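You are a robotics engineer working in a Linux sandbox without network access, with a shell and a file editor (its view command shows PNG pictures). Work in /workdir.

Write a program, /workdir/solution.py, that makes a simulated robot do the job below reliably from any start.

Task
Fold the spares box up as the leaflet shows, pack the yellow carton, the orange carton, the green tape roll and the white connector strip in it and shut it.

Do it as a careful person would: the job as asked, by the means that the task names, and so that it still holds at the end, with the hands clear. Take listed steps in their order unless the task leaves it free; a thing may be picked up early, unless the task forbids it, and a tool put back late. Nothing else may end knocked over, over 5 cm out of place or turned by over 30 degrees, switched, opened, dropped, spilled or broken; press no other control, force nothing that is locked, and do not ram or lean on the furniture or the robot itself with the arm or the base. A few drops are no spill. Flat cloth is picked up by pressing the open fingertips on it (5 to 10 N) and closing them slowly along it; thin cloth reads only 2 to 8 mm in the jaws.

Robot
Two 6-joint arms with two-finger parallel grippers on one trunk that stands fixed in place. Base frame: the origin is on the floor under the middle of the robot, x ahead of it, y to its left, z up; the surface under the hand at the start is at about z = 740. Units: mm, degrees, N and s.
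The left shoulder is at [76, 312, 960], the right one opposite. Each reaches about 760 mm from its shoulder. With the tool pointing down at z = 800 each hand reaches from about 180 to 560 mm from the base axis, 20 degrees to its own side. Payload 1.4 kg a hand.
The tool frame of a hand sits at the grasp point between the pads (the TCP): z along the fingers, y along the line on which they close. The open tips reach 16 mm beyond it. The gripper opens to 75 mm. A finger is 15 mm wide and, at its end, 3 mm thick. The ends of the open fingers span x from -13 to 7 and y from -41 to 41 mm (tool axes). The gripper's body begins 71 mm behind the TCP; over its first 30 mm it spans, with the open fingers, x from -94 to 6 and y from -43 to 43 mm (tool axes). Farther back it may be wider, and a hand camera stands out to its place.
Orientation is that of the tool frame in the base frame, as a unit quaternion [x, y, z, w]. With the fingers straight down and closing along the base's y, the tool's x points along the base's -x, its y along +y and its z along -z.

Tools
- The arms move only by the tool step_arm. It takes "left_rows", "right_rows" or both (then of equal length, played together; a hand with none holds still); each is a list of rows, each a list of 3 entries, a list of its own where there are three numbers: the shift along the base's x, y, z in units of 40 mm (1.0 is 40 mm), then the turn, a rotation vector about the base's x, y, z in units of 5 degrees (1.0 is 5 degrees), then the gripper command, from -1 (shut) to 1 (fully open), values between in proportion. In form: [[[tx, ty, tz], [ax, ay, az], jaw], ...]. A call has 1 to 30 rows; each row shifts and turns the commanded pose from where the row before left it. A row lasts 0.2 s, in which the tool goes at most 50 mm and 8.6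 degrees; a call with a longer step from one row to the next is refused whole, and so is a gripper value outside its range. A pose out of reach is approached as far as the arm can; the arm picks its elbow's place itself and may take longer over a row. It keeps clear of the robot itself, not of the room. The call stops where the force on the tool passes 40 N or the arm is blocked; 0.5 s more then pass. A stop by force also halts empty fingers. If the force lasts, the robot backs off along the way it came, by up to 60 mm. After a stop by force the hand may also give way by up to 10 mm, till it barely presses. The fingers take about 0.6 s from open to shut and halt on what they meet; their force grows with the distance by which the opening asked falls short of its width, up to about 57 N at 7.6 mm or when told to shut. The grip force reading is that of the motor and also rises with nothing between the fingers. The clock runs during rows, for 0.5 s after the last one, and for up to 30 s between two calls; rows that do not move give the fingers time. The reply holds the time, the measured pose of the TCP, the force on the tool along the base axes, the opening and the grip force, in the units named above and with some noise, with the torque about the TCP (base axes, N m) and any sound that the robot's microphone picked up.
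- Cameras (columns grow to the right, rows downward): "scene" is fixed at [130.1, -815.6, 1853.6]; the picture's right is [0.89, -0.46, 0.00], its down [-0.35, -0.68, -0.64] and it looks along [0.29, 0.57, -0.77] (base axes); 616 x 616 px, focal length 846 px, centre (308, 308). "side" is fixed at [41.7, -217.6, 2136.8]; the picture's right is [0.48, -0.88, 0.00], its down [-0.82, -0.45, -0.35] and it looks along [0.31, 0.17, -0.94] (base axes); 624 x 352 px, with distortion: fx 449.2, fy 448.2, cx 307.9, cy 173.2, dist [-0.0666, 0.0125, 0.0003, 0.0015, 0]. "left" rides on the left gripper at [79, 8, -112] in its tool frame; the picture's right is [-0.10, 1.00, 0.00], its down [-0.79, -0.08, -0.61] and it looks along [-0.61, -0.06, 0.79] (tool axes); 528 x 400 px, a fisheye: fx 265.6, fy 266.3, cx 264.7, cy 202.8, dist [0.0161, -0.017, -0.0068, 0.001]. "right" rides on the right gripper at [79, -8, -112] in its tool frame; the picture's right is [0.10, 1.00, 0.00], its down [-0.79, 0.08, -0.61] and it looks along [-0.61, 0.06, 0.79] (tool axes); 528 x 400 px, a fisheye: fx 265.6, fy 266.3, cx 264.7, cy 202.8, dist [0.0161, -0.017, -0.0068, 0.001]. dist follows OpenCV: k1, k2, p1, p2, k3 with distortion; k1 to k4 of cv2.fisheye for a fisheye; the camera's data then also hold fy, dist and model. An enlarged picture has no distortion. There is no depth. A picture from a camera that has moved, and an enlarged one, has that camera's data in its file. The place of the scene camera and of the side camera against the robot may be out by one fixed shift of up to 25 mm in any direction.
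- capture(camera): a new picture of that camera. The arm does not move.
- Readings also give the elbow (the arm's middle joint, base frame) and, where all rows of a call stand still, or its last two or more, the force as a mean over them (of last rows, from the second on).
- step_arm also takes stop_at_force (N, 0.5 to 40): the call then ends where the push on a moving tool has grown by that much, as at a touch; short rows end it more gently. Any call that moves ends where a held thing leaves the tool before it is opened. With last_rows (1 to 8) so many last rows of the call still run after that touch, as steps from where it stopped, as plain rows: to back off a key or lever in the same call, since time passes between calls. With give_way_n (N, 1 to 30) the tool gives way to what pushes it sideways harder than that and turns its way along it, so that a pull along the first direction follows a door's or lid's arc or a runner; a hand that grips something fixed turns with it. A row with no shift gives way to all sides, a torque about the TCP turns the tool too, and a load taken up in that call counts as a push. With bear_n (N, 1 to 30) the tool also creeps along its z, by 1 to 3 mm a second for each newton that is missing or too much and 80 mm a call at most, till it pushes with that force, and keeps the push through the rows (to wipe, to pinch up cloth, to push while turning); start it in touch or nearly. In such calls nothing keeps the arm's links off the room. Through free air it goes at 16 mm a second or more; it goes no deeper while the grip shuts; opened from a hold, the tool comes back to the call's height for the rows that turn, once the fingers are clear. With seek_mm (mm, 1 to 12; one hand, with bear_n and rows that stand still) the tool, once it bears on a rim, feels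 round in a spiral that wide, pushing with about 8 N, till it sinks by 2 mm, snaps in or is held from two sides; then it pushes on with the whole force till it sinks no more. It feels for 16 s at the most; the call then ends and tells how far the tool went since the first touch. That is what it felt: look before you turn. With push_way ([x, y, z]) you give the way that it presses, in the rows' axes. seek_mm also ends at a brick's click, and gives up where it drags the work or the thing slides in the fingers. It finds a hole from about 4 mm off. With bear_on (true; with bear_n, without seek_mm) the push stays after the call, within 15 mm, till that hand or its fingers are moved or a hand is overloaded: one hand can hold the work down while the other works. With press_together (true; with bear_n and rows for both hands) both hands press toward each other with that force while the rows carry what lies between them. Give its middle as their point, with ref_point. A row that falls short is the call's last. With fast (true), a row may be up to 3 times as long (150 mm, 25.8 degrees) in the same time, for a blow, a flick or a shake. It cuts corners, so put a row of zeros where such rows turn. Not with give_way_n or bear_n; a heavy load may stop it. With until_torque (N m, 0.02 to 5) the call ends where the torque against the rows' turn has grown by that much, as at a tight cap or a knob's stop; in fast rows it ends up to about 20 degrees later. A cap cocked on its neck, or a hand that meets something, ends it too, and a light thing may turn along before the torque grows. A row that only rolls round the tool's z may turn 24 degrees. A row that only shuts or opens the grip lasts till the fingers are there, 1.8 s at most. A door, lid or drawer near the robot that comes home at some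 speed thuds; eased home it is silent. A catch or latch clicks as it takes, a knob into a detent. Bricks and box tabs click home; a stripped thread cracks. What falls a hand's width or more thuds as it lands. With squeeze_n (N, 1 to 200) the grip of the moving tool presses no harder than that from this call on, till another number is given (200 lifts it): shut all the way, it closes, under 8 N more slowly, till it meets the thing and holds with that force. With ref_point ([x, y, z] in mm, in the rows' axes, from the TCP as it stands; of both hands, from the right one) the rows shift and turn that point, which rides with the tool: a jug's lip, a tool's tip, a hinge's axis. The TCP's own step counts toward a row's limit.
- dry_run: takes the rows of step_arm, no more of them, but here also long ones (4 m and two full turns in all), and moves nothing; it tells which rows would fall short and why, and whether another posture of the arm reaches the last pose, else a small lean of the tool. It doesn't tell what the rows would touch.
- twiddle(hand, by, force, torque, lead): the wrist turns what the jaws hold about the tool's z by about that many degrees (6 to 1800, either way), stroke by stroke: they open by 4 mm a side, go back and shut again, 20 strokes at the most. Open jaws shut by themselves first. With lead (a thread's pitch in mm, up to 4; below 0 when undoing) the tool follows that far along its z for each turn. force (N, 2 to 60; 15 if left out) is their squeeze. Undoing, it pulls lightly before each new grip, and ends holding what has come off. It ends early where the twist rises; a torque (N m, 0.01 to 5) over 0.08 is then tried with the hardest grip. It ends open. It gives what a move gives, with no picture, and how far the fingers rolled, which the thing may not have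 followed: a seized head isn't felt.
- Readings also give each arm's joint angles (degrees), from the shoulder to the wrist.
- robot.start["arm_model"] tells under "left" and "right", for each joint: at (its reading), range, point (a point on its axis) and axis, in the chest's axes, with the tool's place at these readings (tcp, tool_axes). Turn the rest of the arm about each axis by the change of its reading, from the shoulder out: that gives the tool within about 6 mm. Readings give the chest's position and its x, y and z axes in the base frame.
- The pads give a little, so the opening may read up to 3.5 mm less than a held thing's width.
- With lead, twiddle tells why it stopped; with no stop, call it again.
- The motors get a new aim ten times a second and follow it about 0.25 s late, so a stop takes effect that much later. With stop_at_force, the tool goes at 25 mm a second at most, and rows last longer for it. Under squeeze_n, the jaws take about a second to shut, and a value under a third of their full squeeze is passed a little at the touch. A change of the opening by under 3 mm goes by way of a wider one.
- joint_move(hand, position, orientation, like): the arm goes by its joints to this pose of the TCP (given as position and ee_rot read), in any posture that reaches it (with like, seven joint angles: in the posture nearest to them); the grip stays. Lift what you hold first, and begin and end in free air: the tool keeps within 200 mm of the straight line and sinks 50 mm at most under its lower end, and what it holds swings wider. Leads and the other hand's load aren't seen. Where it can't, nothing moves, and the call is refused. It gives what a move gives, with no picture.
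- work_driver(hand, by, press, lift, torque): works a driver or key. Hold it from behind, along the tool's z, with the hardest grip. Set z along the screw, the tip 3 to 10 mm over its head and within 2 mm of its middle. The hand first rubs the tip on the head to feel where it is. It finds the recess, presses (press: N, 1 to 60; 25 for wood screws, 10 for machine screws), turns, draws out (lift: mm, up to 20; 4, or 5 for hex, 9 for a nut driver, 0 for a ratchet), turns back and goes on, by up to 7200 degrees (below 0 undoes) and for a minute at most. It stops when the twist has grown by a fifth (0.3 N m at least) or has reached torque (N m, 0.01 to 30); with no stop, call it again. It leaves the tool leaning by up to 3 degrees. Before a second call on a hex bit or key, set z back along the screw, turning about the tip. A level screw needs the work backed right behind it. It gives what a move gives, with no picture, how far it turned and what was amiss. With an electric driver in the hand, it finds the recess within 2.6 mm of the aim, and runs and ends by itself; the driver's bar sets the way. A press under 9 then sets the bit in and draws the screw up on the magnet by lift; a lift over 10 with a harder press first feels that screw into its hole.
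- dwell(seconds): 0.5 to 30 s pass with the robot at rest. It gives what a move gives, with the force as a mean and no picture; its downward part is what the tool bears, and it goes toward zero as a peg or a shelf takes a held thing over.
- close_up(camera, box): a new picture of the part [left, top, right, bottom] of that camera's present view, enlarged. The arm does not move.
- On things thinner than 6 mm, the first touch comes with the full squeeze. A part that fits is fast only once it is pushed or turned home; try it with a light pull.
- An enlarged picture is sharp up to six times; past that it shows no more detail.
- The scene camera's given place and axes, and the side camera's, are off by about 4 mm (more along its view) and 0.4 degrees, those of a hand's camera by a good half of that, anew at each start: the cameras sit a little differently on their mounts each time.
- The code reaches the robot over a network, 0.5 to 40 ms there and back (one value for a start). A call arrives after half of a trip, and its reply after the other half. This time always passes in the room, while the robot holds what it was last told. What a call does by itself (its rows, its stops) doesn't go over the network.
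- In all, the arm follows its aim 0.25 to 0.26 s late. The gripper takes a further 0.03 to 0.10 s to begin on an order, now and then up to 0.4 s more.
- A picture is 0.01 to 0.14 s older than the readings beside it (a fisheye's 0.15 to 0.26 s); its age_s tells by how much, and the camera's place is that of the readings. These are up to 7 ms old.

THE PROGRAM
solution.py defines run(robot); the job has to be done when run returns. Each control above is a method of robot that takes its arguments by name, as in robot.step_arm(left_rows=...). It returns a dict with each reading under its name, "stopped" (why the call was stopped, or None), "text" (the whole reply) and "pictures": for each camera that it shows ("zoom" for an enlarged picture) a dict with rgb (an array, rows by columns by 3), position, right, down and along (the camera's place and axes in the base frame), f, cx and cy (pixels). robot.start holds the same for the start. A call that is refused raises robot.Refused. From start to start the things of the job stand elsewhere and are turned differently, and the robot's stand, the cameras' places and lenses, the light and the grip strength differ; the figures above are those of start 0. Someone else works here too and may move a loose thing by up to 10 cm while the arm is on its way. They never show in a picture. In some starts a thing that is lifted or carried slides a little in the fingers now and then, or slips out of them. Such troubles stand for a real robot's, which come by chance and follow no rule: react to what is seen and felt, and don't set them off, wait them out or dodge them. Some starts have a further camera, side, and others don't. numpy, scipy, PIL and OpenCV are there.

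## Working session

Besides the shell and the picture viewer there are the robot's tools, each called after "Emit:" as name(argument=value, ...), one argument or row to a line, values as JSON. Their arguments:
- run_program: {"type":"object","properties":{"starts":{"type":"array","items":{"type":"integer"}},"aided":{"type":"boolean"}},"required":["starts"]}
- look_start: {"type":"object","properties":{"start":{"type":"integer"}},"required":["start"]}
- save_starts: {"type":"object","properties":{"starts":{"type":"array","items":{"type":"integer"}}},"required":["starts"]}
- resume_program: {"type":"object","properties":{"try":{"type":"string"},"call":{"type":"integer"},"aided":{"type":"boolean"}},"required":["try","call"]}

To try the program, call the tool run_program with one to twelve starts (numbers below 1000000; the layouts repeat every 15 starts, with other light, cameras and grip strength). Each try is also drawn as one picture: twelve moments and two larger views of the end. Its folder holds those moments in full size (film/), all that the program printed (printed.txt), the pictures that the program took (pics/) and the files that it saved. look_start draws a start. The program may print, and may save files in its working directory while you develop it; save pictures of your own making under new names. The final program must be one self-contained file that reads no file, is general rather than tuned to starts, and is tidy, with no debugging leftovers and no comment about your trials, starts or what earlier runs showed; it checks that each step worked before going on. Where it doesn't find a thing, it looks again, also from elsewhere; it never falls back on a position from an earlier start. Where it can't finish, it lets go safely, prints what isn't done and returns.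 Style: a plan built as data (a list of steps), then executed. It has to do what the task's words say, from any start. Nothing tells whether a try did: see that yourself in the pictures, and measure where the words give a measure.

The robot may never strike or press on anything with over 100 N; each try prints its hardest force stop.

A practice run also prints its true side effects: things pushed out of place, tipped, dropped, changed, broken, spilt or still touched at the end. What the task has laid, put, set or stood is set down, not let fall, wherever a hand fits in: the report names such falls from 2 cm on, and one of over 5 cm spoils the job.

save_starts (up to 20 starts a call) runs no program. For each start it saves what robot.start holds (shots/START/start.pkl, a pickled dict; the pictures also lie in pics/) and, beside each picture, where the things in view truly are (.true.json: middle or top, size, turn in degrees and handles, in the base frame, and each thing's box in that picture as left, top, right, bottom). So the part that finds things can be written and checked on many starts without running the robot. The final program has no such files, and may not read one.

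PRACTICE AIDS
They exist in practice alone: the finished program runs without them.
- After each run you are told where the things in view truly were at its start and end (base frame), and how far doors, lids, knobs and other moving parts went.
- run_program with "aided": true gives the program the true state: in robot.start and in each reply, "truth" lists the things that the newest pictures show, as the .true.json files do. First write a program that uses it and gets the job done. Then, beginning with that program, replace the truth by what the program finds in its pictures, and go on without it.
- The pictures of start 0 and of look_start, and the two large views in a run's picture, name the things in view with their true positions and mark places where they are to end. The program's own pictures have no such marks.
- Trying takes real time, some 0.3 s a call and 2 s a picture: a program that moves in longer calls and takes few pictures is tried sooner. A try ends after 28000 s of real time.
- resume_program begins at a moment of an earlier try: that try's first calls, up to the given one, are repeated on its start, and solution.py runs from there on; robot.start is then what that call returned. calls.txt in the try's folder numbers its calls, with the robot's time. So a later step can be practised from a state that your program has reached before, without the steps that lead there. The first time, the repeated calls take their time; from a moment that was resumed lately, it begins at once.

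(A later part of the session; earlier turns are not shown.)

```bash
cd /workdir; cat src/30_blank.py src/40_vision.py
```

```text
# ---------------------------------------------------------------- the blank
# Box frame: the origin lies on the table under the middle of the base, u runs across the
# box, v from the front wall to the lid. A place is (x, y, direction of u).

CARD = 2.8
Panel = namedtuple('Panel', 'parent crease outward outline')


def _mirrored(outline):
    return [(-u, v) for u, v in reversed(outline)]


def _build_panels():
    panels = {}
    for name, parent, crease, outward, half in (
            ('base', None, 0, 1, [(86.5, -81.5), (86.5, 81.5)]),
            ('front wall', 'base', -81.5, -1, [(87.2, -130), (87.2, -81.5)]),
            ('wall top', 'front wall', -130, -1, [(83.7, -137), (83.7, -130)]),
            ('inner wall', 'wall top', -137, -1,
             [(29.8, -182.3), (32.5, -185.3), (62, -185.3), (64.8, -182.3), (80.3, -182.3),
              (83.5, -137)]),
            ('back wall', 'base', 81.5, 1, [(86.5, 81.5), (86.5, 129.7)]),
            ('lid', 'back wall', 129.7, 1, [(82.7, 129.7), (82.7, 283)]),
            ('lid flap', 'lid', 283, 1, [(77, 283), (66, 322)])):
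        panels[name] = Panel(parent, (0, crease), (0, outward), np.array(half + _mirrored(half)))
    for side, s in (('right ', 1), ('left ', -1)):
        for name, parent, (u, v), (du, dv), outline in (
                ('side', 'base', (86.5, 0), (1, 0),
                 [(86.5, -78.5), (134.5, -78.5), (134.5, 78.5), (86.5, 78.5)]),
                ('front ear', side + 'side', (111, -78.3), (0, -1),
                 [(89.3, -78.3), (89.3, -138), (122.3, -138), (132.2, -118.5), (132.2, -78.3)]),
                ('back ear', side + 'side', (111, 78.3), (0, 1),
                 [(89.7, 78.3), (132.6, 78.3), (132.6, 114.5), (122.5, 133.5), (89.7, 133.5)]),
                ('lid wing', 'lid', (81.5, 215), (1, 0),
                 [(81.5, 136), (90, 138), (96.5, 142.5), (102.5, 149), (111, 161), (122, 180),
                  (122, 262), (81.5, 276)])):
            panels[side + name] = Panel(parent, (s * u, v), (s * du, dv),
                                        np.array(outline if s > 0 else _mirrored(outline)))
    return panels


def _half_planes(outline):
    """Rows (a, b, c) with a u + b v + c <= 0 inside the outline's hull."""
    hull = cv2.convexHull(outline.astype('f4'))[:, 0].astype(float)
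    step = np.roll(hull, -1, 0) - hull
    normal = step[:, ::-1] * (1, -1) / np.linalg.norm(step, axis=1)[:, None]
    return np.c_[normal, -(normal * hull).sum(1)]


def _edge_points(spacing=5):
    """Points round the panels: panel number, u, v, direction, and the crease's number if on one."""
    slot = [(29.3, -77.5), (29.3, -73), (65.5, -73), (65.5, -77.5)]
    outlines = [panel.outline.astype('f4') for panel in PANELS.values()]
    rows = []
    for number, outline in [*enumerate(outlines), (0, np.array(slot)), (0, np.array(_mirrored(slot)))]:
        for start, end in zip(outline, np.roll(outline, -1, 0)):
            way, count = (end - start) / length(end - start), int(length(end - start) / spacing)
            for i in range(count):
                point = start + (end - start) * (i + 0.5) / count
                beside = (point[0] + way[1] / 2, point[1] - way[0] / 2)
                crease = max((max(number, k) for k, other in enumerate(outlines)
                              if k != number and cv2.pointPolygonTest(other, beside, False) >= 0), default=0)
                if not crease or i % 2 == (number == crease):
                    rows.append([number, *point, *way, crease])
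    return np.array(rows)


def _hangs_on(name, ancestor):
    return name is not None and (name == ancestor or _hangs_on(PANELS[name].parent, ancestor))


PANELS = _build_panels()
NUMBER = {name: number for number, name in enumerate(PANELS)}
CARRIED = np.array([[_hangs_on(name, by) for by in PANELS] for name in PANELS])
BOUNDS = [_half_planes(panel.outline) for panel in PANELS.values()]
RIMS = [np.linspace(panel.outline, np.roll(panel.outline, -1, 0), 6, axis=1).reshape(-1, 2)
        for panel in PANELS.values()]
EDGES = _edge_points()
EDGE_PANEL, EDGE_CREASE = EDGES[:, [0, 5]].astype(int).T


def crease_axis(panel):
    return np.array([panel.outward[1], -panel.outward[0], 0.0])


def panel_frames(place, angles, lift=(0, 0, 0)):
    """For each panel the rotation and shift that take its flat (u, v, 0) into the room."""
    rots = [turn([lift[1], lift[2], 0]) @ rz(place[2])]
    shifts = [np.array([place[0], place[1], TABLE + CARD / 2 + lift[0]])]
    for panel, angle in list(zip(PANELS.values(), angles))[1:]:
        rot, shift = rots[NUMBER[panel.parent]], shifts[NUMBER[panel.parent]]
        fold = turn(crease_axis(panel) * angle)
        crease = np.array([*panel.crease, 0.0])
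        rots.append(rot @ fold)
        shifts.append(shift + rot @ (crease - fold @ crease))
    return np.array(rots), np.array(shifts)


def cast_rays(frames, eye, points, owner):
    """For each point whether another panel hides it, and whether one lies behind it."""
    hidden = np.zeros(len(points), bool)
    backed = np.zeros(len(points), bool)
    for number, (rot, shift, bounds) in enumerate(zip(*frames, BOUNDS)):
        start, rays = (eye - shift) @ rot, (points - eye) @ rot
        part = -start[2] / (rays[:, 2] + 1e-9)
        hits = start[:2] + rays[:, :2] * part[:, None]
        met = ((hits @ bounds[:, :2].T + bounds[:, 2]).max(1) < 1) & (owner != number)
        hidden |= met & (part > 0) & (part < 0.995)
        backed |= met & (part >= 0.995)
    return hidden, backed


def panel_clearance(frames, balls):
    """Least distance of the balls from each panel."""
    local = np.einsum('pbi,pij->pbj', balls[:, :3] - frames[1][:, None], frames[0])
    beside = np.array([(points[:, :2] @ bounds[:, :2].T + bounds[:, 2]).max(1)
                       for points, bounds in zip(local, BOUNDS)])
    return (np.hypot(np.maximum(beside, 0), local[:, :, 2]) - balls[:, 3]).min(1) - CARD / 2


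def rim_points(frames):
    return [rim @ rot[:, :2].T + shift for rim, rot, shift in zip(RIMS, *frames)]

# ---------------------------------------------------------------- pictures

# Kinds of edge: the end of a bright face, card against something else, card against card.
FACE_END, SILHOUETTE, SHADE = range(3)
Outline = namedtuple('Outline', 'panel kind points pixels normals')
GRIPPER_IN_VIEW = np.array([(172, 140), (356, 140), (470, 285), (415, 400), (113, 400), (58, 285)])


class View:
    """A hand camera's picture with the colour maps that the fits work on."""

    def __init__(self, picture, hand, motors, way):
        self.hand, self.motors, self.way = hand, motors.copy(), way.copy()
        self.focal = np.array([picture['f'], picture['fy']])
        self.centre = np.array([picture['cx'], picture['cy']])
        self.lens = np.array([*picture['dist'][::-1], 1.0])
        chain = forward(hand, motors)
        axes = np.array([picture['right'], picture['down'], picture['along']], float).T
        self.mount = chain.rot.T @ axes, chain.rot.T @ (picture['position'] - chain.tip)
        self.rot, self.eye = axes, np.array(picture['position'], float)

        red, green, blue = cv2.split(cv2.GaussianBlur(picture['rgb'].astype('f4'), (0, 0), 0.7) + 2)
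        self.light = np.log(green + 8)
        self.warm, self.blue = np.log(red / green), np.log(blue / green)
        self.card = (abs(self.warm - 0.26) < 0.15) & (abs(self.blue + 0.45) < 0.25)
        self.mat = (abs(self.warm + 0.2) < 0.13) & (abs(self.blue + 0.2) < 0.13)
        self.brown = 2.5 * red - 1.5 * green
        grey = ((abs(self.warm - 0.02) < 0.09) & (self.blue > -0.16) | (green < 14)).astype('u1')
        self.grey = cv2.morphologyEx(grey, cv2.MORPH_OPEN, np.ones((5, 5), 'u1'))
        gripper = self.grey * cv2.fillPoly((green < 8).astype('u1'), [GRIPPER_IN_VIEW], 1)
        self.clear = (cv2.dilate(gripper, np.ones((9, 9), 'u1')) == 0).astype('f4')

    def project(self, points):
        x, y, z = np.moveaxis((points - self.eye) @ self.rot, -1, 0)
        across = np.hypot(x, y) + 1e-9
        angle = np.minimum(np.arctan2(across, z), 1.5)
        scale = angle * np.polyval(self.lens, angle * angle) / across
        return np.stack([x * scale, y * scale], -1) * self.focal + self.centre

    @staticmethod
    def sample(image, pixels):
        return cv2.remap(image.astype('f4', copy=False), pixels.astype('f4'), None, cv2.INTER_LINEAR)

    def edge_strength(self, outline, reach):
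        """How much each half-pixel step along each normal looks like that kind of edge."""
        steps = np.arange(-reach - 3, reach + 3.1, 0.5)
        line = outline.pixels[:, None] + outline.normals[:, None] * steps[:, None]
        brown, tan, light, card, clear = (self.sample(image, line) for image in (
            self.brown, self.warm - self.blue / 2, self.light, self.card, self.clear))
        strength = np.choose(outline.kind[:, None], [
            (brown[:, 4:-8] - brown[:, 8:-4]) / (abs(brown[:, 1:-11]) + 25),
            (tan[:, 3:-9] - tan[:, 9:-3]) * 0.7 * (1 - 0.6 * card[:, 12:]),
            abs(light[:, 4:-8] - light[:, 8:-4]) * card[:, 11:-1]])
        return np.maximum(strength, 0) * card[:, 1:-11] * (clear[:, 12:] > 0.99)


class Belief:
    """Kalman estimate of the blank's place and folds and of the errors of both arms."""

    PLACE, LIFT, ANGLES = slice(0, 3), slice(3, 6), slice(6, 6 + len(PANELS))
    # Rows: joint zero, passing joint error, joint play, sag per N m, camera mount.
    ARM_MEAN = [[0] * 6, [0] * 6, [0.17, 0.12, 0.03, 0.5, 0.45, 0.95],
                [0, 0, 0, 0.9, 0.2, 0.1], [0, 0, 1, 0, 0, 0]]
    ARM_SPREAD = [[0.8, 1.5, 1.5, 2, 2, 2.5], [0.1, 0.15, 0.15, 0.35, 0.35, 0.4],
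                  [0.06, 0.06, 0.04, 0.2, 0.15, 0.25], [0.01, 0.08, 0.12, 0.4, 0.3, 0.2],
                  [1.5, 1.5, 2.5, 0.3, 0.3, 0.3]]
    FIRST = {'left': ANGLES.stop, 'right': ANGLES.stop + 30}

    def __init__(self):
        mean, spread = np.ravel(self.ARM_MEAN), np.ravel(self.ARM_SPREAD)
        self.x = np.r_[np.zeros(self.ANGLES.stop), mean, mean]
        self.cov = np.diag(np.r_[15, 15, 4, 0.2, 0.1, 0.1, [0.3] * len(PANELS), spread, spread] ** 2)
        self.seen_at = {hand: np.zeros(6) for hand in SIDE}
        self.heeded = np.ones(len(PANELS), bool)

    @property
    def place(self):
        return self.x[self.PLACE].copy()

    @property
    def angles(self):
        return self.x[self.ANGLES].copy()

    def angle(self, name):
        return self.x[self.ANGLES][NUMBER[name]]

    def frames(self):
        return panel_frames(self.place, self.angles, self.x[self.LIFT])

    def _reset(self, index, value, spread):
        self.x[index] = value
        self.cov[index, :] = self.cov[:, index] = 0
        self.cov[index, index] = spread ** 2

    def expect_place(self, place, spread):
        for index, scale in enumerate((1, 1, 0.35)):
            self._reset(index, place[index], spread * scale)
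        for index, small in zip(range(3, 6), (0.3, 0.2, 0.2)):
            self._reset(index, 0, small)

    def expect_angle(self, name, angle, spread):
        self._reset(self.ANGLES.start + NUMBER[name], angle, spread)

    def _arm(self, hand):
        return self.x[self.FIRST[hand]:][:30].reshape(5, 6)

    @staticmethod
    def _weight(chain):
        return joint_torques(chain, chain.tip + chain.rot @ (-35, 0, -146), -10 * UP)

    def joint_error(self, hand, chain, way):
        """True joint angles less the motors' readings."""
        zero, passing, play, sag, _ = self._arm(hand)
        return zero + passing - play * way + sag * self._weight(chain)

    def aim(self, view):
        """Give the view its true camera pose."""
        error = self.joint_error(view.hand, forward(view.hand, view.motors), view.way)
        chain = forward(view.hand, view.motors + error)
        mount = self._arm(view.hand)[4]
        view.rot = chain.rot @ turn(mount[3:]) @ view.mount[0]
        view.eye = chain.tip + chain.rot @ (view.mount[1] + mount[:3])
        return chain

    def forget_posture(self, view):
        """The passing joint errors fade as the arm moves on."""
        keep = math.exp(-abs(view.motors - self.seen_at[view.hand]).max() / 25 - 0.05)
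        self.seen_at[view.hand] = view.motors
        index = self.FIRST[view.hand] + np.arange(6, 12)
        self.x[index] *= keep
        self.cov[index, :] *= keep
        self.cov[:, index] *= keep
        self.cov[index, index] += (1 - keep ** 2) * np.square(self.ARM_SPREAD[1])

    def outline(self, view):
        """The edge points that should show in the picture."""
        rots, shifts = frames = self.frames()
        rot, fold = rots[EDGE_PANEL], self.angles[EDGE_CREASE] * (EDGE_CREASE > 0)
        points = np.einsum('nij,nj->ni', rot[:, :, :2], EDGES[:, 1:3]) + shifts[EDGE_PANEL]
        along = np.einsum('nij,nj->ni', rot[:, :, :2], EDGES[:, 3:5])
        outward = np.cross(along, rot[:, :, 2])
        inside = np.sign(((view.eye - points) * rot[:, :, 2]).sum(1))[:, None]
        face = rot[:, :, 2] * inside
        across = np.cross(along, view.eye - points) * inside
        across /= np.linalg.norm(across, axis=1)[:, None] + 1e-9
        breadth, cut = (across * outward).sum(1), -CARD * np.minimum((across * face).sum(1), 0)
        points += CARD / 2 * (face - outward * (np.minimum(fold, 90) / 90)[:, None] * (inside > 0))

        hidden = cast_rays(frames, view.eye, points - 2 * outward, EDGE_PANEL)[0]
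        covered, backed = cast_rays(frames, view.eye, points + across * (cut + 2)[:, None], EDGE_PANEL)
        backed |= covered
        bright = (EDGE_CREASE == 0) & (face[:, 2] > 0.55) & (breadth > 0.15) & (~backed | (cut > 0.7))
        kind = np.where(bright, FACE_END, np.where(backed, SHADE, SILHOUETTE))
        points += across * (cut * (kind == SILHOUETTE) * np.where(EDGE_CREASE, 0.5, 1))[:, None]
        pixels, beyond = view.project(np.array([points, points + across]))
        normals = (view.project(points + along) - pixels)[:, ::-1] * (1, -1)
        normals *= (np.sign(((beyond - pixels) * normals).sum(1))
                    / (np.linalg.norm(normals, axis=1) + 1e-9))[:, None]
        shown = (~hidden & self.heeded[EDGE_PANEL] & ((EDGE_CREASE == 0) | (fold > 40))
                 & ((kind != SHADE) | (breadth > 0.15)) & (view.sample(view.clear, pixels[None])[0] > 0.5))
        return Outline(EDGE_PANEL[shown], kind[shown], points[shown], pixels[shown], normals[shown])

    def _slopes(self, view, chain, outline):
        """How far each outline point moves along its normal for a unit of each unknown."""
        moved = view.project(outline.points + 0.1 * np.eye(3)[:, None])
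        pull = ((moved - outline.pixels) * outline.normals).sum(2).T / 0.1

        def about(axes, points):
            axes = np.asarray(axes) * RAD
            return np.cross(outline.points, pull) @ axes.T + pull @ np.cross(points, axes).T

        rots, shifts = self.frames()
        slopes = np.zeros((len(pull), len(self.x)))
        slopes[:, [0, 1, 3]] = pull
        slopes[:, [4, 5, 2]] = about(np.eye(3), shifts[0])
        axes = [rot @ crease_axis(panel) for rot, panel in zip(rots, PANELS.values())]
        creases = shifts + [rot[:, :2] @ panel.crease for rot, panel in zip(rots, PANELS.values())]
        slopes[:, self.ANGLES] = about(axes, creases) * CARRIED[outline.panel]
        slopes[:, self.ANGLES.start] = 0
        joints = about(chain.axes, chain.points)
        first = self.FIRST[view.hand]
        slopes[:, first:first + 30] = -np.hstack(
            [joints, joints, -joints * view.way, joints * self._weight(chain),
             pull @ chain.rot, about(chain.rot.T, view.eye)])
        return slopes

    def _search(self, view, prior, reach=45):
        """Move to the best of many random guesses, so that the fit starts near the truth."""
        chain, outline = self.aim(view), self.outline(view)
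        if len(outline.panel) < 20:
            return
        root = np.linalg.cholesky(self.cov)
        left, size, right = np.linalg.svd(self._slopes(view, chain, outline) @ root, False)
        modes = max(1, int((size > 0.8 * math.sqrt(len(left))).sum()))
        shapes, right = (left * size)[:, :modes], right[:modes]
        start = right @ np.linalg.solve(root, self.x - prior)
        strength = np.minimum(view.edge_strength(outline, reach) / 0.2, 1)
        strength[outline.kind == SHADE] *= 0.7
        random, rows = np.random.default_rng(0), np.arange(len(left))
        best = np.zeros((1, modes))
        for scatter, blur in ((1.3, 13), (0.6, 9), (0.3, 7), (0.15, 5), (0.07, 3)):
            near = ndimage.uniform_filter1d(ndimage.maximum_filter1d(strength ** 2, blur), blur)
            guesses = best[random.integers(len(best), size=1200)]
            guesses = np.vstack([best, guesses + scatter * random.normal(size=guesses.shape)])
            columns = np.clip(np.rint(2 * (guesses @ shapes.T + reach)), 0, 4 * reach).astype(int)
            score = near[rows, columns].sum(1) - 0.7 * ((guesses + start) ** 2).sum(1)
            best = guesses[np.argsort(-score)[:25]]
        self.x = self.x + root @ right.T @ best[0]

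    def _refine(self, view, prior):
        """Fit to the nearest edges; gives the information matrix after the picture."""
        known = total = np.linalg.inv(self.cov)
        for reach in (8, 5, 3, 2):
            chain, outline = self.aim(view), self.outline(view)
            if len(outline.panel) < 20:
                break
            strength = view.edge_strength(outline, reach)
            steps, rows = np.arange(-reach, reach + 0.1, 0.5), np.arange(len(strength))
            peak = (strength * np.exp(-0.5 * (steps / reach) ** 2))[:, 1:-1].argmax(1) + 1
            before, top, after = (strength[rows, peak + k] for k in (-1, 0, 1))
            offset = steps[peak] + np.clip((after - before) / (2 * top - before - after + 1e-6), -1, 1) / 4
            slopes, offset = self._slopes(view, chain, outline)[top > 0.08], offset[top > 0.08]
            change, trust = np.zeros(len(self.x)), np.array([1, 0.6, 0.2])[outline.kind[top > 0.08]]
            for scale in np.geomspace(reach, max(0.8, reach / 4), 5):
                weight = trust * (1 + ((offset - slopes @ change) / scale) ** 2) ** -2 / (2 * max(scale, 1)) ** 2
                total = known + slopes.T * weight @ slopes
                change = np.linalg.solve(total, slopes.T * weight @ offset - known @ (self.x - prior))
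            self.x = self.x + change
        return total

    def support(self, view):
        """For each panel, how many of its edge points are found, and how many should be."""
        self.aim(view)
        outline = self.outline(view)
        if not len(outline.panel):
            return np.zeros((2, len(PANELS)))
        found = view.edge_strength(outline, 1).max(1) > 0.09
        due = view.sample(view.grey, (outline.pixels - 3 * outline.normals)[None])[0] < 0.5
        worth = np.where(outline.kind == SHADE, 0.5, 1)
        return np.array([np.bincount(outline.panel, worth * w, len(PANELS)) for w in (found, due | found)])

    def _misfit(self, view):
        """How many pixels show the mat where card should be, or card where none should be."""
        drawn = np.zeros(view.card.shape, 'u1')
        for rim in rim_points(self.frames()):
            cv2.fillPoly(drawn, [np.rint(view.project(rim)).astype('i4')], 1)
        return np.count_nonzero(np.where(drawn, view.mat, view.card))

    def _score(self, view):
        found, due = self.support(view).sum(1)
        return found - 0.35 * due

    def _fit(self, view, prior):
        """The better of two searches, each refined."""
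        fits = []
        for _ in range(2):
            self._search(view, prior)
            information = self._refine(view, prior)
            fits.append((self._score(view), self.x.copy(), information))
            _, best, information = max(fits, key=lambda fit: fit[0])
            self.x = best.copy()
        return information

    def _scan(self, view, name, expected):
        """Try a fold at all the angles that it can have."""
        scores = {}
        for angle in np.arange(-6, 136, 2.0):
            self.expect_angle(name, angle, 4)
            scores[angle] = (self._score(view) - 0.004 * self._misfit(view)
                             - 0.05 * abs(angle - expected))
        self.expect_angle(name, max(scores, key=scores.get), 4)

    def update(self, view, loose=()):
        """Take a picture in, with the loose folds at any angle. False if it doesn't match."""
        self.forget_posture(view)
        before, cov = self.x.copy(), self.cov.copy()
        prior = before.copy()
        if loose:
            expected = {name: self.angle(name) for name in loose}
            self.heeded = ~CARRIED[:, [NUMBER[name] for name in loose]].any(1)
            self._fit(view, prior)
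            self.heeded[:] = True
            for name in list(loose) * min(2, len(loose)):
                self._scan(view, name, expected[name])
                prior[self.ANGLES][NUMBER[name]] = self.angle(name)
        information = self._fit(view, prior)
        found, due = self.support(view).sum(1)
        matched = found >= 30 and found >= 0.5 * due
        if matched:
            cov = np.linalg.inv(information)
            self.cov = (cov + cov.T) / 2
        else:
            self.x, self.cov = before, cov
        self.aim(view)
        return matched
```

```bash
cd /workdir; cat src/50_motion.py src/60_cell.py
```

```text
# ---------------------------------------------------------------- moving the arms

# A true fingertip pose with the jaws' gap, the force to press with, and the point at which
# that force acts, from the middle of the fingertips in the tool's axes.
Pose = namedtuple('Pose', 'tip rot gap force lever', defaults=(np.zeros(3), np.zeros(3)))
Row = namedtuple('Row', 'entries aim gap number')
AIM_LOW, AIM_HIGH = JOINT_LOW + (0.5, 0.5, 16, 0.5, 0.5, 0.5), JOINT_HIGH - 0.5
LEAST_JAW_STEP = 3.05


def between(first, second, part):
    rot = turn(rotvec(second.rot @ first.rot.T) * part) @ first.rot
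    return Pose(*(a + (b - a) * part for a, b in zip(first, second)))._replace(rot=rot)


def placed(pose, place):
    """A pose of the box frame in the base frame."""
    rot = rz(place[2])
    return Pose(rot @ pose.tip + (place[0], place[1], TABLE), rot @ pose.rot, pose.gap,
                rot @ pose.force, pose.lever)


def drawn_back(pose, distance):
    """The pose moved back along the fingers."""
    return pose._replace(tip=pose.tip - distance * pose.rot[:, 2])


def pose_balls(hand, pose):
    return arm_balls(hand, inverse(hand, pose.tip, pose.rot)[0], pose.gap)


def bearing(hand, point):
    """Direction in which a point lies from the arm's first joint."""
    return atan(point[1] - 300 * SIDE[hand], point[0] - 60)


def raised(hand, pose, height):
    """The pose at least so high over the table, leaning out as far as the arm needs."""
    tip = np.array([*pose.tip[:2], max(pose.tip[2], TABLE + height)])
    axis = rz(bearing(hand, tip))[:, 1]
    for lean in sorted(range(-60, 41, 4), key=abs):
        rot = turn(axis * lean) @ pose.rot
        q, margin = inverse(hand, tip, rot)
        if margin > 5 and shelf_clearance(arm_balls(hand, q, pose.gap)) > 8:
            return Pose(tip, rot, pose.gap)
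    raise Failed(f'the {hand} hand cannot rise over {tip.round()}')


class Arm:
    """Drives one soft arm along true poses, making up for its errors and its friction."""

    def __init__(self, cell, hand, reply):
        self.cell, self.hand = cell, hand
        self.way = np.zeros(6)
        self.read(reply)
        self.restart(self.gap)

    def read(self, reply):
        rounded = np.delete(reply[f'{self.hand}_joint angles'], 2)
        rot = forward(self.hand, rounded).rot
        self.motors = inverse(self.hand, reply[f'{self.hand}_position'] + rot @ TIP, rot)[0]
        self.gap = reply[f'{self.hand}_finger_gap']

    def restart(self, gap):
        """After a stop the robot aims at the pose that it has got to."""
        self.aim, self.last_turn = self.motors.copy(), self.motors.copy()
        self.trim, self.asked_gap = np.zeros(6), gap
        self.goal = self.pose()._replace(gap=gap)

    def resume(self):
        """A stop of the other hand ends this hand's push too, so take it up again."""
        goal = self.goal
        self.restart(self.asked_gap)
        if goal.force.any():
            self.move(goal)

    def joints(self):
        chain = forward(self.hand, self.motors)
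        return self.motors + self.cell.belief.joint_error(self.hand, chain, self.way)

    def pose(self):
        return Pose(*forward(self.hand, self.joints())[:2], self.gap)

    def balls(self):
        return arm_balls(self.hand, self.joints(), self.gap)

    def _aim_for(self, pose):
        """Motor aim that brings the hand to the pose, coming from the pose before."""
        q, margin = inverse(self.hand, pose.tip, pose.rot)
        if margin < -1:
            raise Failed(f'{pose.tip.round()} is out of the {self.hand} hand\'s reach')
        chain, error = forward(self.hand, q), self.cell.belief.joint_error
        step = q - error(self.hand, chain, 0) - self.last_turn
        step[abs(step) < 0.12] = 0
        self.trim *= np.exp(-abs(step) / 3) * (step * self.way >= 0)
        self.way = np.where(step != 0, np.sign(step), self.way)
        self.last_turn += step
        load = joint_torques(chain, pose.tip + pose.rot @ pose.lever, pose.force)
        return (q - error(self.hand, chain, self.way) + self.way * JOINT_FRICTION + self.trim
                + load / JOINT_STIFFNESS)

    def _rows(self, aims):
        """Rows that lead through (motor aim, gap) pairs, each with where it leaves the arm."""
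        before, asked = self.aim, self.asked_gap
        for number, (aim, gap) in enumerate(aims + aims[-1:]):
            aim = np.clip(aim, AIM_LOW, AIM_HIGH)
            if abs(gap - asked) > LEAST_JAW_STEP or gap in (0, JAW_OPEN):
                asked = gap
            start, end = forward(self.hand, before), forward(self.hand, aim)
            count = 1 + int(max(length(end.tip - start.tip) / 44,
                                length(rotvec(end.rot @ start.rot.T)) / 8))
            for q in np.linspace(before, aim, count + 1)[1:]:
                end = forward(self.hand, q)
                shift = end.tip - start.tip - (end.rot - start.rot) @ TIP
                entries = [(shift / 40).tolist(), (rotvec(end.rot @ start.rot.T) / 5).tolist(),
                           float(np.clip(2 * asked / JAW_OPEN - 1, -1, 1))]
                yield Row(entries, q, asked, min(number, len(aims) - 1))
                start = end
            before = aim

    def _play(self, aims, options):
        """Send (motor aim, gap) pairs to the robot. Gives how many were done before any stop."""
        rows = list(self._rows(aims))
        while rows:
            sent = [row.entries for row in rows[:30]]
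            reply = self.cell.call('step_arm', **{f'{self.hand}_rows': sent}, **options)
            cut = (re.search(r'row (\d+)', reply['stopped'] or '')
                   or re.search(r'as the arm can: row (\d+)', reply['text']))
            count = min(int(cut[1]), len(sent)) if cut else len(sent)
            _, self.aim, self.asked_gap, done = rows[count - 1]
            if reply['stopped']:
                self.restart(self.asked_gap)
                self.cell.arms[OTHER[self.hand]].resume()
                return done
            rows = rows[count:]
        return len(aims)

    def _steps(self, poses, speed, spin):
        """The way from the present goal through the poses, one pose for each row."""
        steps = []
        for start, pose in zip((self.goal, *poses), poses):
            seconds = max(length(pose.tip - start.tip) / speed,
                          length(rotvec(pose.rot @ start.rot.T)) / spin,
                          length(pose.force - start.force) / 25)
            count = max(1, math.ceil(seconds / 0.2 - 1e-6))
            steps += [between(start, pose, i / count) for i in range(1, count)] + [pose]
        return steps

    def move(self, *poses, speed=120, spin=30, jolts=0, **options):
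        """Go through the poses on straight lines, going on after so many stops at most.

        The robot takes a wrist that bends far within one call for a blocked arm, so the load
        is raised over several calls. Gives False if the robot stopped short of the last pose.
        """
        while poses and jolts >= 0:
            poses = self._steps(poses, speed, spin)
            bends = [np.cross(pose.force, pose.rot[:, 2]) for pose in (self.goal, *poses)]
            count = next((i for i in range(1, len(poses)) if length(bends[i + 1] - bends[0]) > 5),
                         len(poses))
            aims = [(self._aim_for(pose), pose.gap) for pose in poses[:count]]
            self.goal = poses[count - 1]
            done = self._play(aims, options)
            jolts -= done < count
            poses = poses[done:]
        return not poses

    def work(self, *poses, **options):
        """Move in touch with something, where a short jolt may stop the robot."""
        if not self.move(*poses, jolts=5, **options):
            raise Failed(f'the {self.hand} hand met too much force')

    def shortfall(self):
        """The force that would bring the point that presses onto its goal."""
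        chain = forward(self.hand, self.joints())
        point, goal = (p.tip + p.rot @ self.goal.lever for p in (chain, self.goal))
        levers = np.cross(chain.axes, point - chain.points)
        return np.linalg.solve(levers.T / JOINT_STIFFNESS @ levers * RAD / 1000, goal - point)

    def drive(self, *poses, most, **options):
        """Go through the poses one by one, adding the force that it takes to keep to them."""
        added = self.goal.force - poses[0].force
        for pose in poses:
            self.work(pose._replace(force=pose.force + added), **options)
            added = added + 0.7 * self.shortfall()
            added *= min(1, most / (length(added) + 1e-9))

    def settle(self, tolerance=1.2):
        """Creep onto the goal in free air."""
        for _ in range(3):
            if length(self.pose().tip - self.goal.tip) < tolerance:
                return
            miss = inverse(self.hand, self.goal.tip, self.goal.rot)[0] - self.joints()
            miss[abs(miss) < (0.08, 0.08, 0.1, 0.15, 0.2, 0.5)] = 0
            aim, way = self.aim, self.way
            self._aim_for(self.goal)
            self.way = np.where(miss != 0, np.sign(miss), way)
            self.trim = np.zeros(6)
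            plain = self._aim_for(self.goal)
            self.trim = np.where(self.way == way, aim + miss - plain, -0.15 * self.way * JOINT_FRICTION)
            self._play([(plain + self.trim, self.goal.gap)] * 2, {})

    def route(self, pose, height):
        """Poses that lead over everything on the table to the given one."""
        start, end = raised(self.hand, self.goal, height), raised(self.hand, pose, height)
        for stops in ([start, end], [start, self.rest_pose(), end]):
            path, clear = [start], True
            for first, second in zip(stops, stops[1:]):
                q0, q1 = (inverse(self.hand, p.tip, p.rot)[0] for p in (first, second))
                for q in np.linspace(q0, q1, 2 + int(abs(q1 - q0).max() / 6))[1:]:
                    path.append(raised(self.hand, Pose(*forward(self.hand, q)[:2], pose.gap), height))
                    clear = clear and self.cell.room_for(self.hand, path[-1])
            if clear:
                return path + [pose]
        raise Failed(f'no clear way for the {self.hand} hand')

    def travel(self, pose, height=0):
        path = self.route(pose, max(height, self.cell.safe_height()))
        if not self.move(*path, speed=200, spin=38):
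            raise Failed(f'the {self.hand} hand was stopped on its way')
        true_aim = self.motors + self.way * JOINT_FRICTION
        if abs(true_aim - self.aim).max() > 2:
            self.aim = true_aim
            self.move(pose)

    def rest_pose(self):
        return Pose(np.array([300.0, 340 * SIDE[self.hand], 950]), DOWN, self.goal.gap)

    def park(self):
        if length(self.goal.tip - self.rest_pose().tip) > 5:
            self.travel(self.rest_pose())



# ---------------------------------------------------------------- the workplace

# A leg is a run of poses in the box frame, the options to move with, a pause after it, whether
# it is for the helping hand, and the folds with which that hand then looks for the box.
# A way is one manner of doing something; each hand's first pose in it lies in free air.
Leg = namedtuple('Leg', 'poses options pause helping sees', defaults=({}, 0, False, {}))
Way = namedtuple('Way', 'merit legs touches')
Choice = namedtuple('Choice', 'hand way hold')
SETTLE = -1
HOLD_FORCE = 14


class Cell:
    """The robot with all that it knows of the table."""

    def __init__(self, robot):
        self.robot = robot
        self.belief = Belief()
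        self.arms = {hand: Arm(self, hand, robot.start) for hand in SIDE}
        self.obstacles = np.array([[2000.0, 0, 0, 1]])
        self.holder = None
        self.clicks = 0

    def call(self, name, **arguments):
        reply = getattr(self.robot, name)(**arguments)
        self.clicks += 'click' in reply['text']
        if 'left_position' in reply:
            for arm in self.arms.values():
                arm.read(reply)
        return reply

    # ------------------------------------------------------------ looking

    def picture(self, hand):
        picture = self.call('capture', camera=hand)['pictures'][hand]
        return View(picture, hand, self.arms[hand].motors, self.arms[hand].way)

    def look(self, hand, loose=()):
        """Whether the blank, and each loose panel, is found from where the hand is."""
        view = self.picture(hand)
        if not self.belief.update(view, loose):
            return False
        found, due = self.belief.support(view) @ CARRIED
        return all(found[NUMBER[name]] >= max(6, 0.5 * due[NUMBER[name]]) for name in loose)

    def viewpoints(self, hand, point):
        """Poses from which the hand's camera sees the point, the nearest first."""
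        rot = self.arms[hand].goal.rot
        now = wrap(atan(-rot[1, 0], -rot[0, 0]) - bearing(hand, point))
        for roll in (np.clip(now, -100, 100), 0, 75, -75):
            pose = Pose(point, rz(bearing(hand, point) + roll) @ DOWN, JAW_OPEN)
            with contextlib.suppress(Failed):
                pose = raised(hand, pose, self.safe_height() + 10)
                self.arms[hand].route(pose, self.safe_height())
                yield pose

    def inspect(self, hand, *loose):
        """Find the box anew after it was handled, and the angles of the named panels."""
        rims = rim_points(self.belief.frames())
        point = rims[NUMBER[loose[0] if loose else 'base']].mean(0)
        for pose in self.viewpoints(hand, point):
            self.arms[hand].travel(pose)
            self.belief.expect_place(self.belief.place, 14)
            if self.look(hand, loose):
                return
        raise Failed('the box is not to be seen')

    # ------------------------------------------------------------ room to move

    def safe_height(self):
        return max(np.vstack(rim_points(self.belief.frames()))[:, 2].max() - TABLE, 35) + 40

    def room_for(self, hand, pose):
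        balls = pose_balls(hand, pose)
        return shelf_clearance(balls) > 3 and clearance(balls, self.arms[OTHER[hand]].balls()) > 10

    def fits(self, place):
        return 350 < place[0] < 480 and -300 < place[1] < -255 + 200 * (self.belief.angle('lid flap') > 50) and abs(place[2]) < 20

    def _sweep(self, hand, poses, frames, touches, need):
        """Least margin of the arm in the poses and the balls that it fills; None if too tight."""
        postures, least = [], 30
        for pose in poses:
            q, margin = inverse(hand, pose.tip, pose.rot)
            least = min(least, margin)
            if least < need:
                return None
            postures.append((q, pose.gap))
        balls = np.vstack([arm_balls(hand, *posture) for posture in postures])
        body = balls[balls[:, 3] > FINGER_BALLS[0, 3]]
        raised_balls = balls[balls[:, 2] > TABLE + 18]
        others = [name not in touches for name in PANELS]
        least = min(least, shelf_clearance(balls), clearance(balls, self.obstacles),
                    (body[:, 2] - body[:, 3]).min() - TABLE,
                    panel_clearance(frames, body)[others].min() + 4,
                    (panel_clearance(frames, raised_balls)[others].min() - 3) * 2 + need)
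        return (least, balls) if least >= need else None

    def _holds(self, hand, place):
        """Poses in which shut fingers pin down a panel that lies flat."""
        rots, _ = self.belief.frames()
        spots = {'lid': (190, 245), 'base': (0,), 'front wall': (-110,), 'inner wall': (-160,)}
        for (lean, aside), name, roll in itertools.product(
                ((15, 0), (30, 0), (15, 25), (30, 25), (42, 0), (42, 20), (55, 0)), spots,
                (0, 85, -85)):
            for v in spots[name] if rots[NUMBER[name]][2, 2] > cos(5) else ():
                tip = np.array([*place[:2], TABLE + CARD + 2]) + rz(place[2])[:, 1] * v
                yield Pose(tip, rz(bearing(hand, tip)) @ ry(-lean) @ rx(-aside * SIDE[hand])
                           @ rz(roll) @ DOWN, 0)

    def _rehearse(self, hand, way, place, frames, need):
        """Least margin of the way and the balls that its main hand fills; None if too tight."""
        sweeps, now = [], {}
        for helping, user in enumerate((hand, OTHER[hand])):
            legs = [leg for leg in way.legs if leg.helping == helping]
            if legs:
                now[user] = legs[0].poses[0]
                ends = [now[user]] + [leg.poses[-1] for leg in legs]
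                sweeps.append(self._sweep(user, (placed(pose, place) for pose in ends), frames,
                                          way.touches, need))
                if not sweeps[-1]:
                    return None
        for leg in way.legs if len(now) > 1 else ():
            now[OTHER[hand] if leg.helping else hand] = leg.poses[-1]
            if clearance(*(pose_balls(user, placed(now[user], place)) for user in SIDE)) < need:
                return None
        return min(sweep[0] for sweep in sweeps), sweeps[0][1]

    def _best(self, ways, place, held, need):
        """The best choice of hand, way and hold with the box at that place, or None."""
        frames, found = panel_frames(place, self.belief.angles), []
        for hand, way in itertools.product(SIDE, ways):
            sweep = self._rehearse(hand, way, place, frames, need)
            if sweep:
                found.append((way.merit + sweep[0] - 20 * (hand == self.holder), hand, way, sweep[1]))
        for _, hand, way, balls in sorted(found, key=lambda entry: -entry[0])[:4]:
            if not held:
                return Choice(hand, way, None)
            other = self.arms[OTHER[hand]]
            if self.holder == other.hand and clearance(balls, other.balls()) > 25:
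                return Choice(hand, way, other.goal)
            for hold in self._holds(other.hand, place):
                sweep = self._sweep(other.hand, [hold], frames, (), need + 4)
                if sweep and clearance(balls, sweep[1]) > 30 + need:
                    return Choice(hand, way, hold)
        return None

    # ------------------------------------------------------------ acting on the box

    def hold(self, hand, pose):
        arm = self.arms[hand]
        arm.travel(pose._replace(tip=pose.tip + 12 * UP))
        arm.work(pose, pose._replace(force=-HOLD_FORCE * UP), speed=15)
        self.holder = hand

    def let_go(self):
        if self.holder:
            arm, self.holder = self.arms[self.holder], None
            light = arm.goal._replace(force=np.zeros(3))
            arm.work(light, light._replace(tip=light.tip + 25 * UP), speed=40)
            arm.park()

    def approach(self, choice):
        """Bring the hands into place. False if the box turns out to be elsewhere."""
        arm, other = self.arms[choice.hand], self.arms[OTHER[choice.hand]]
        place = self.belief.place
        if choice.hold is not other.goal:
            if self.holder or choice.hold:
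                self.arms[OTHER[self.holder or other.hand]].park()
            self.let_go()
            if choice.hold:
                self.hold(other.hand, choice.hold)
            else:
                other.park()
        self.belief.expect_place(place, 5)
        firsts = {other if leg.helping else arm: leg.poses[0] for leg in reversed(choice.way.legs)}
        if other in firsts:
            arm.park()
        for user, pose in firsts.items():
            user.travel(placed(pose, place))
            if not self.look(user.hand):
                self.inspect(user.hand)
                return False
        return length((self.belief.place - place) * (1, 1, 3)) < 20

    def follow(self, hand, legs, place):
        for leg in legs:
            arm = self.arms[OTHER[hand] if leg.helping else hand]
            move = arm.drive if 'most' in leg.options else arm.work
            move(*(placed(pose, place) for pose in leg.poses), **leg.options)
            if leg.pause == SETTLE:
                arm.settle()
            elif leg.pause:
                self.call('dwell', seconds=leg.pause)
            if leg.sees:
                self.belief.expect_place(place, 8)
                for name, angle in leg.sees.items():
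                    self.belief.expect_angle(name, angle, 5)
                self.look(arm.hand)
                place = self.belief.place

    def perform(self, ways, held=False):
        """Do one of the ways, first moving the box if none is open. Gives the choice made."""
        for _ in range(6):
            choice = self._best(ways, self.belief.place, held, 5)
            if choice is None:
                self._make_room(ways, held)
            elif self.approach(choice):
                self.follow(choice.hand, choice.way.legs, self.belief.place)
                return choice
        raise Failed('the box does not come within reach')

    def _make_room(self, ways, held):
        """Slide the box to the nearest place at which one of the ways is open."""
        start = self.belief.place
        steps = np.array(list(itertools.product(range(-160, 101, 20), range(-150, 151, 25),
                                                range(-48, 49, 8))))
        for step in sorted(steps, key=lambda step: length(step * (1, 1, 2.5))):
            goal = start + step
            if self.fits(goal) and self._best(ways, goal, held, 10):
                choice = self._best(slide_ways(self.belief, goal), start, False, 4)
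                if choice:
                    if self.approach(choice):
                        self.follow(choice.hand, choice.way.legs, self.belief.place)
                        self.belief.expect_place(goal, 8)
                        self.inspect(choice.hand, *choice.way.touches[:1])
                    return
        raise Failed('there is no place for the box from which the step can be done')
```

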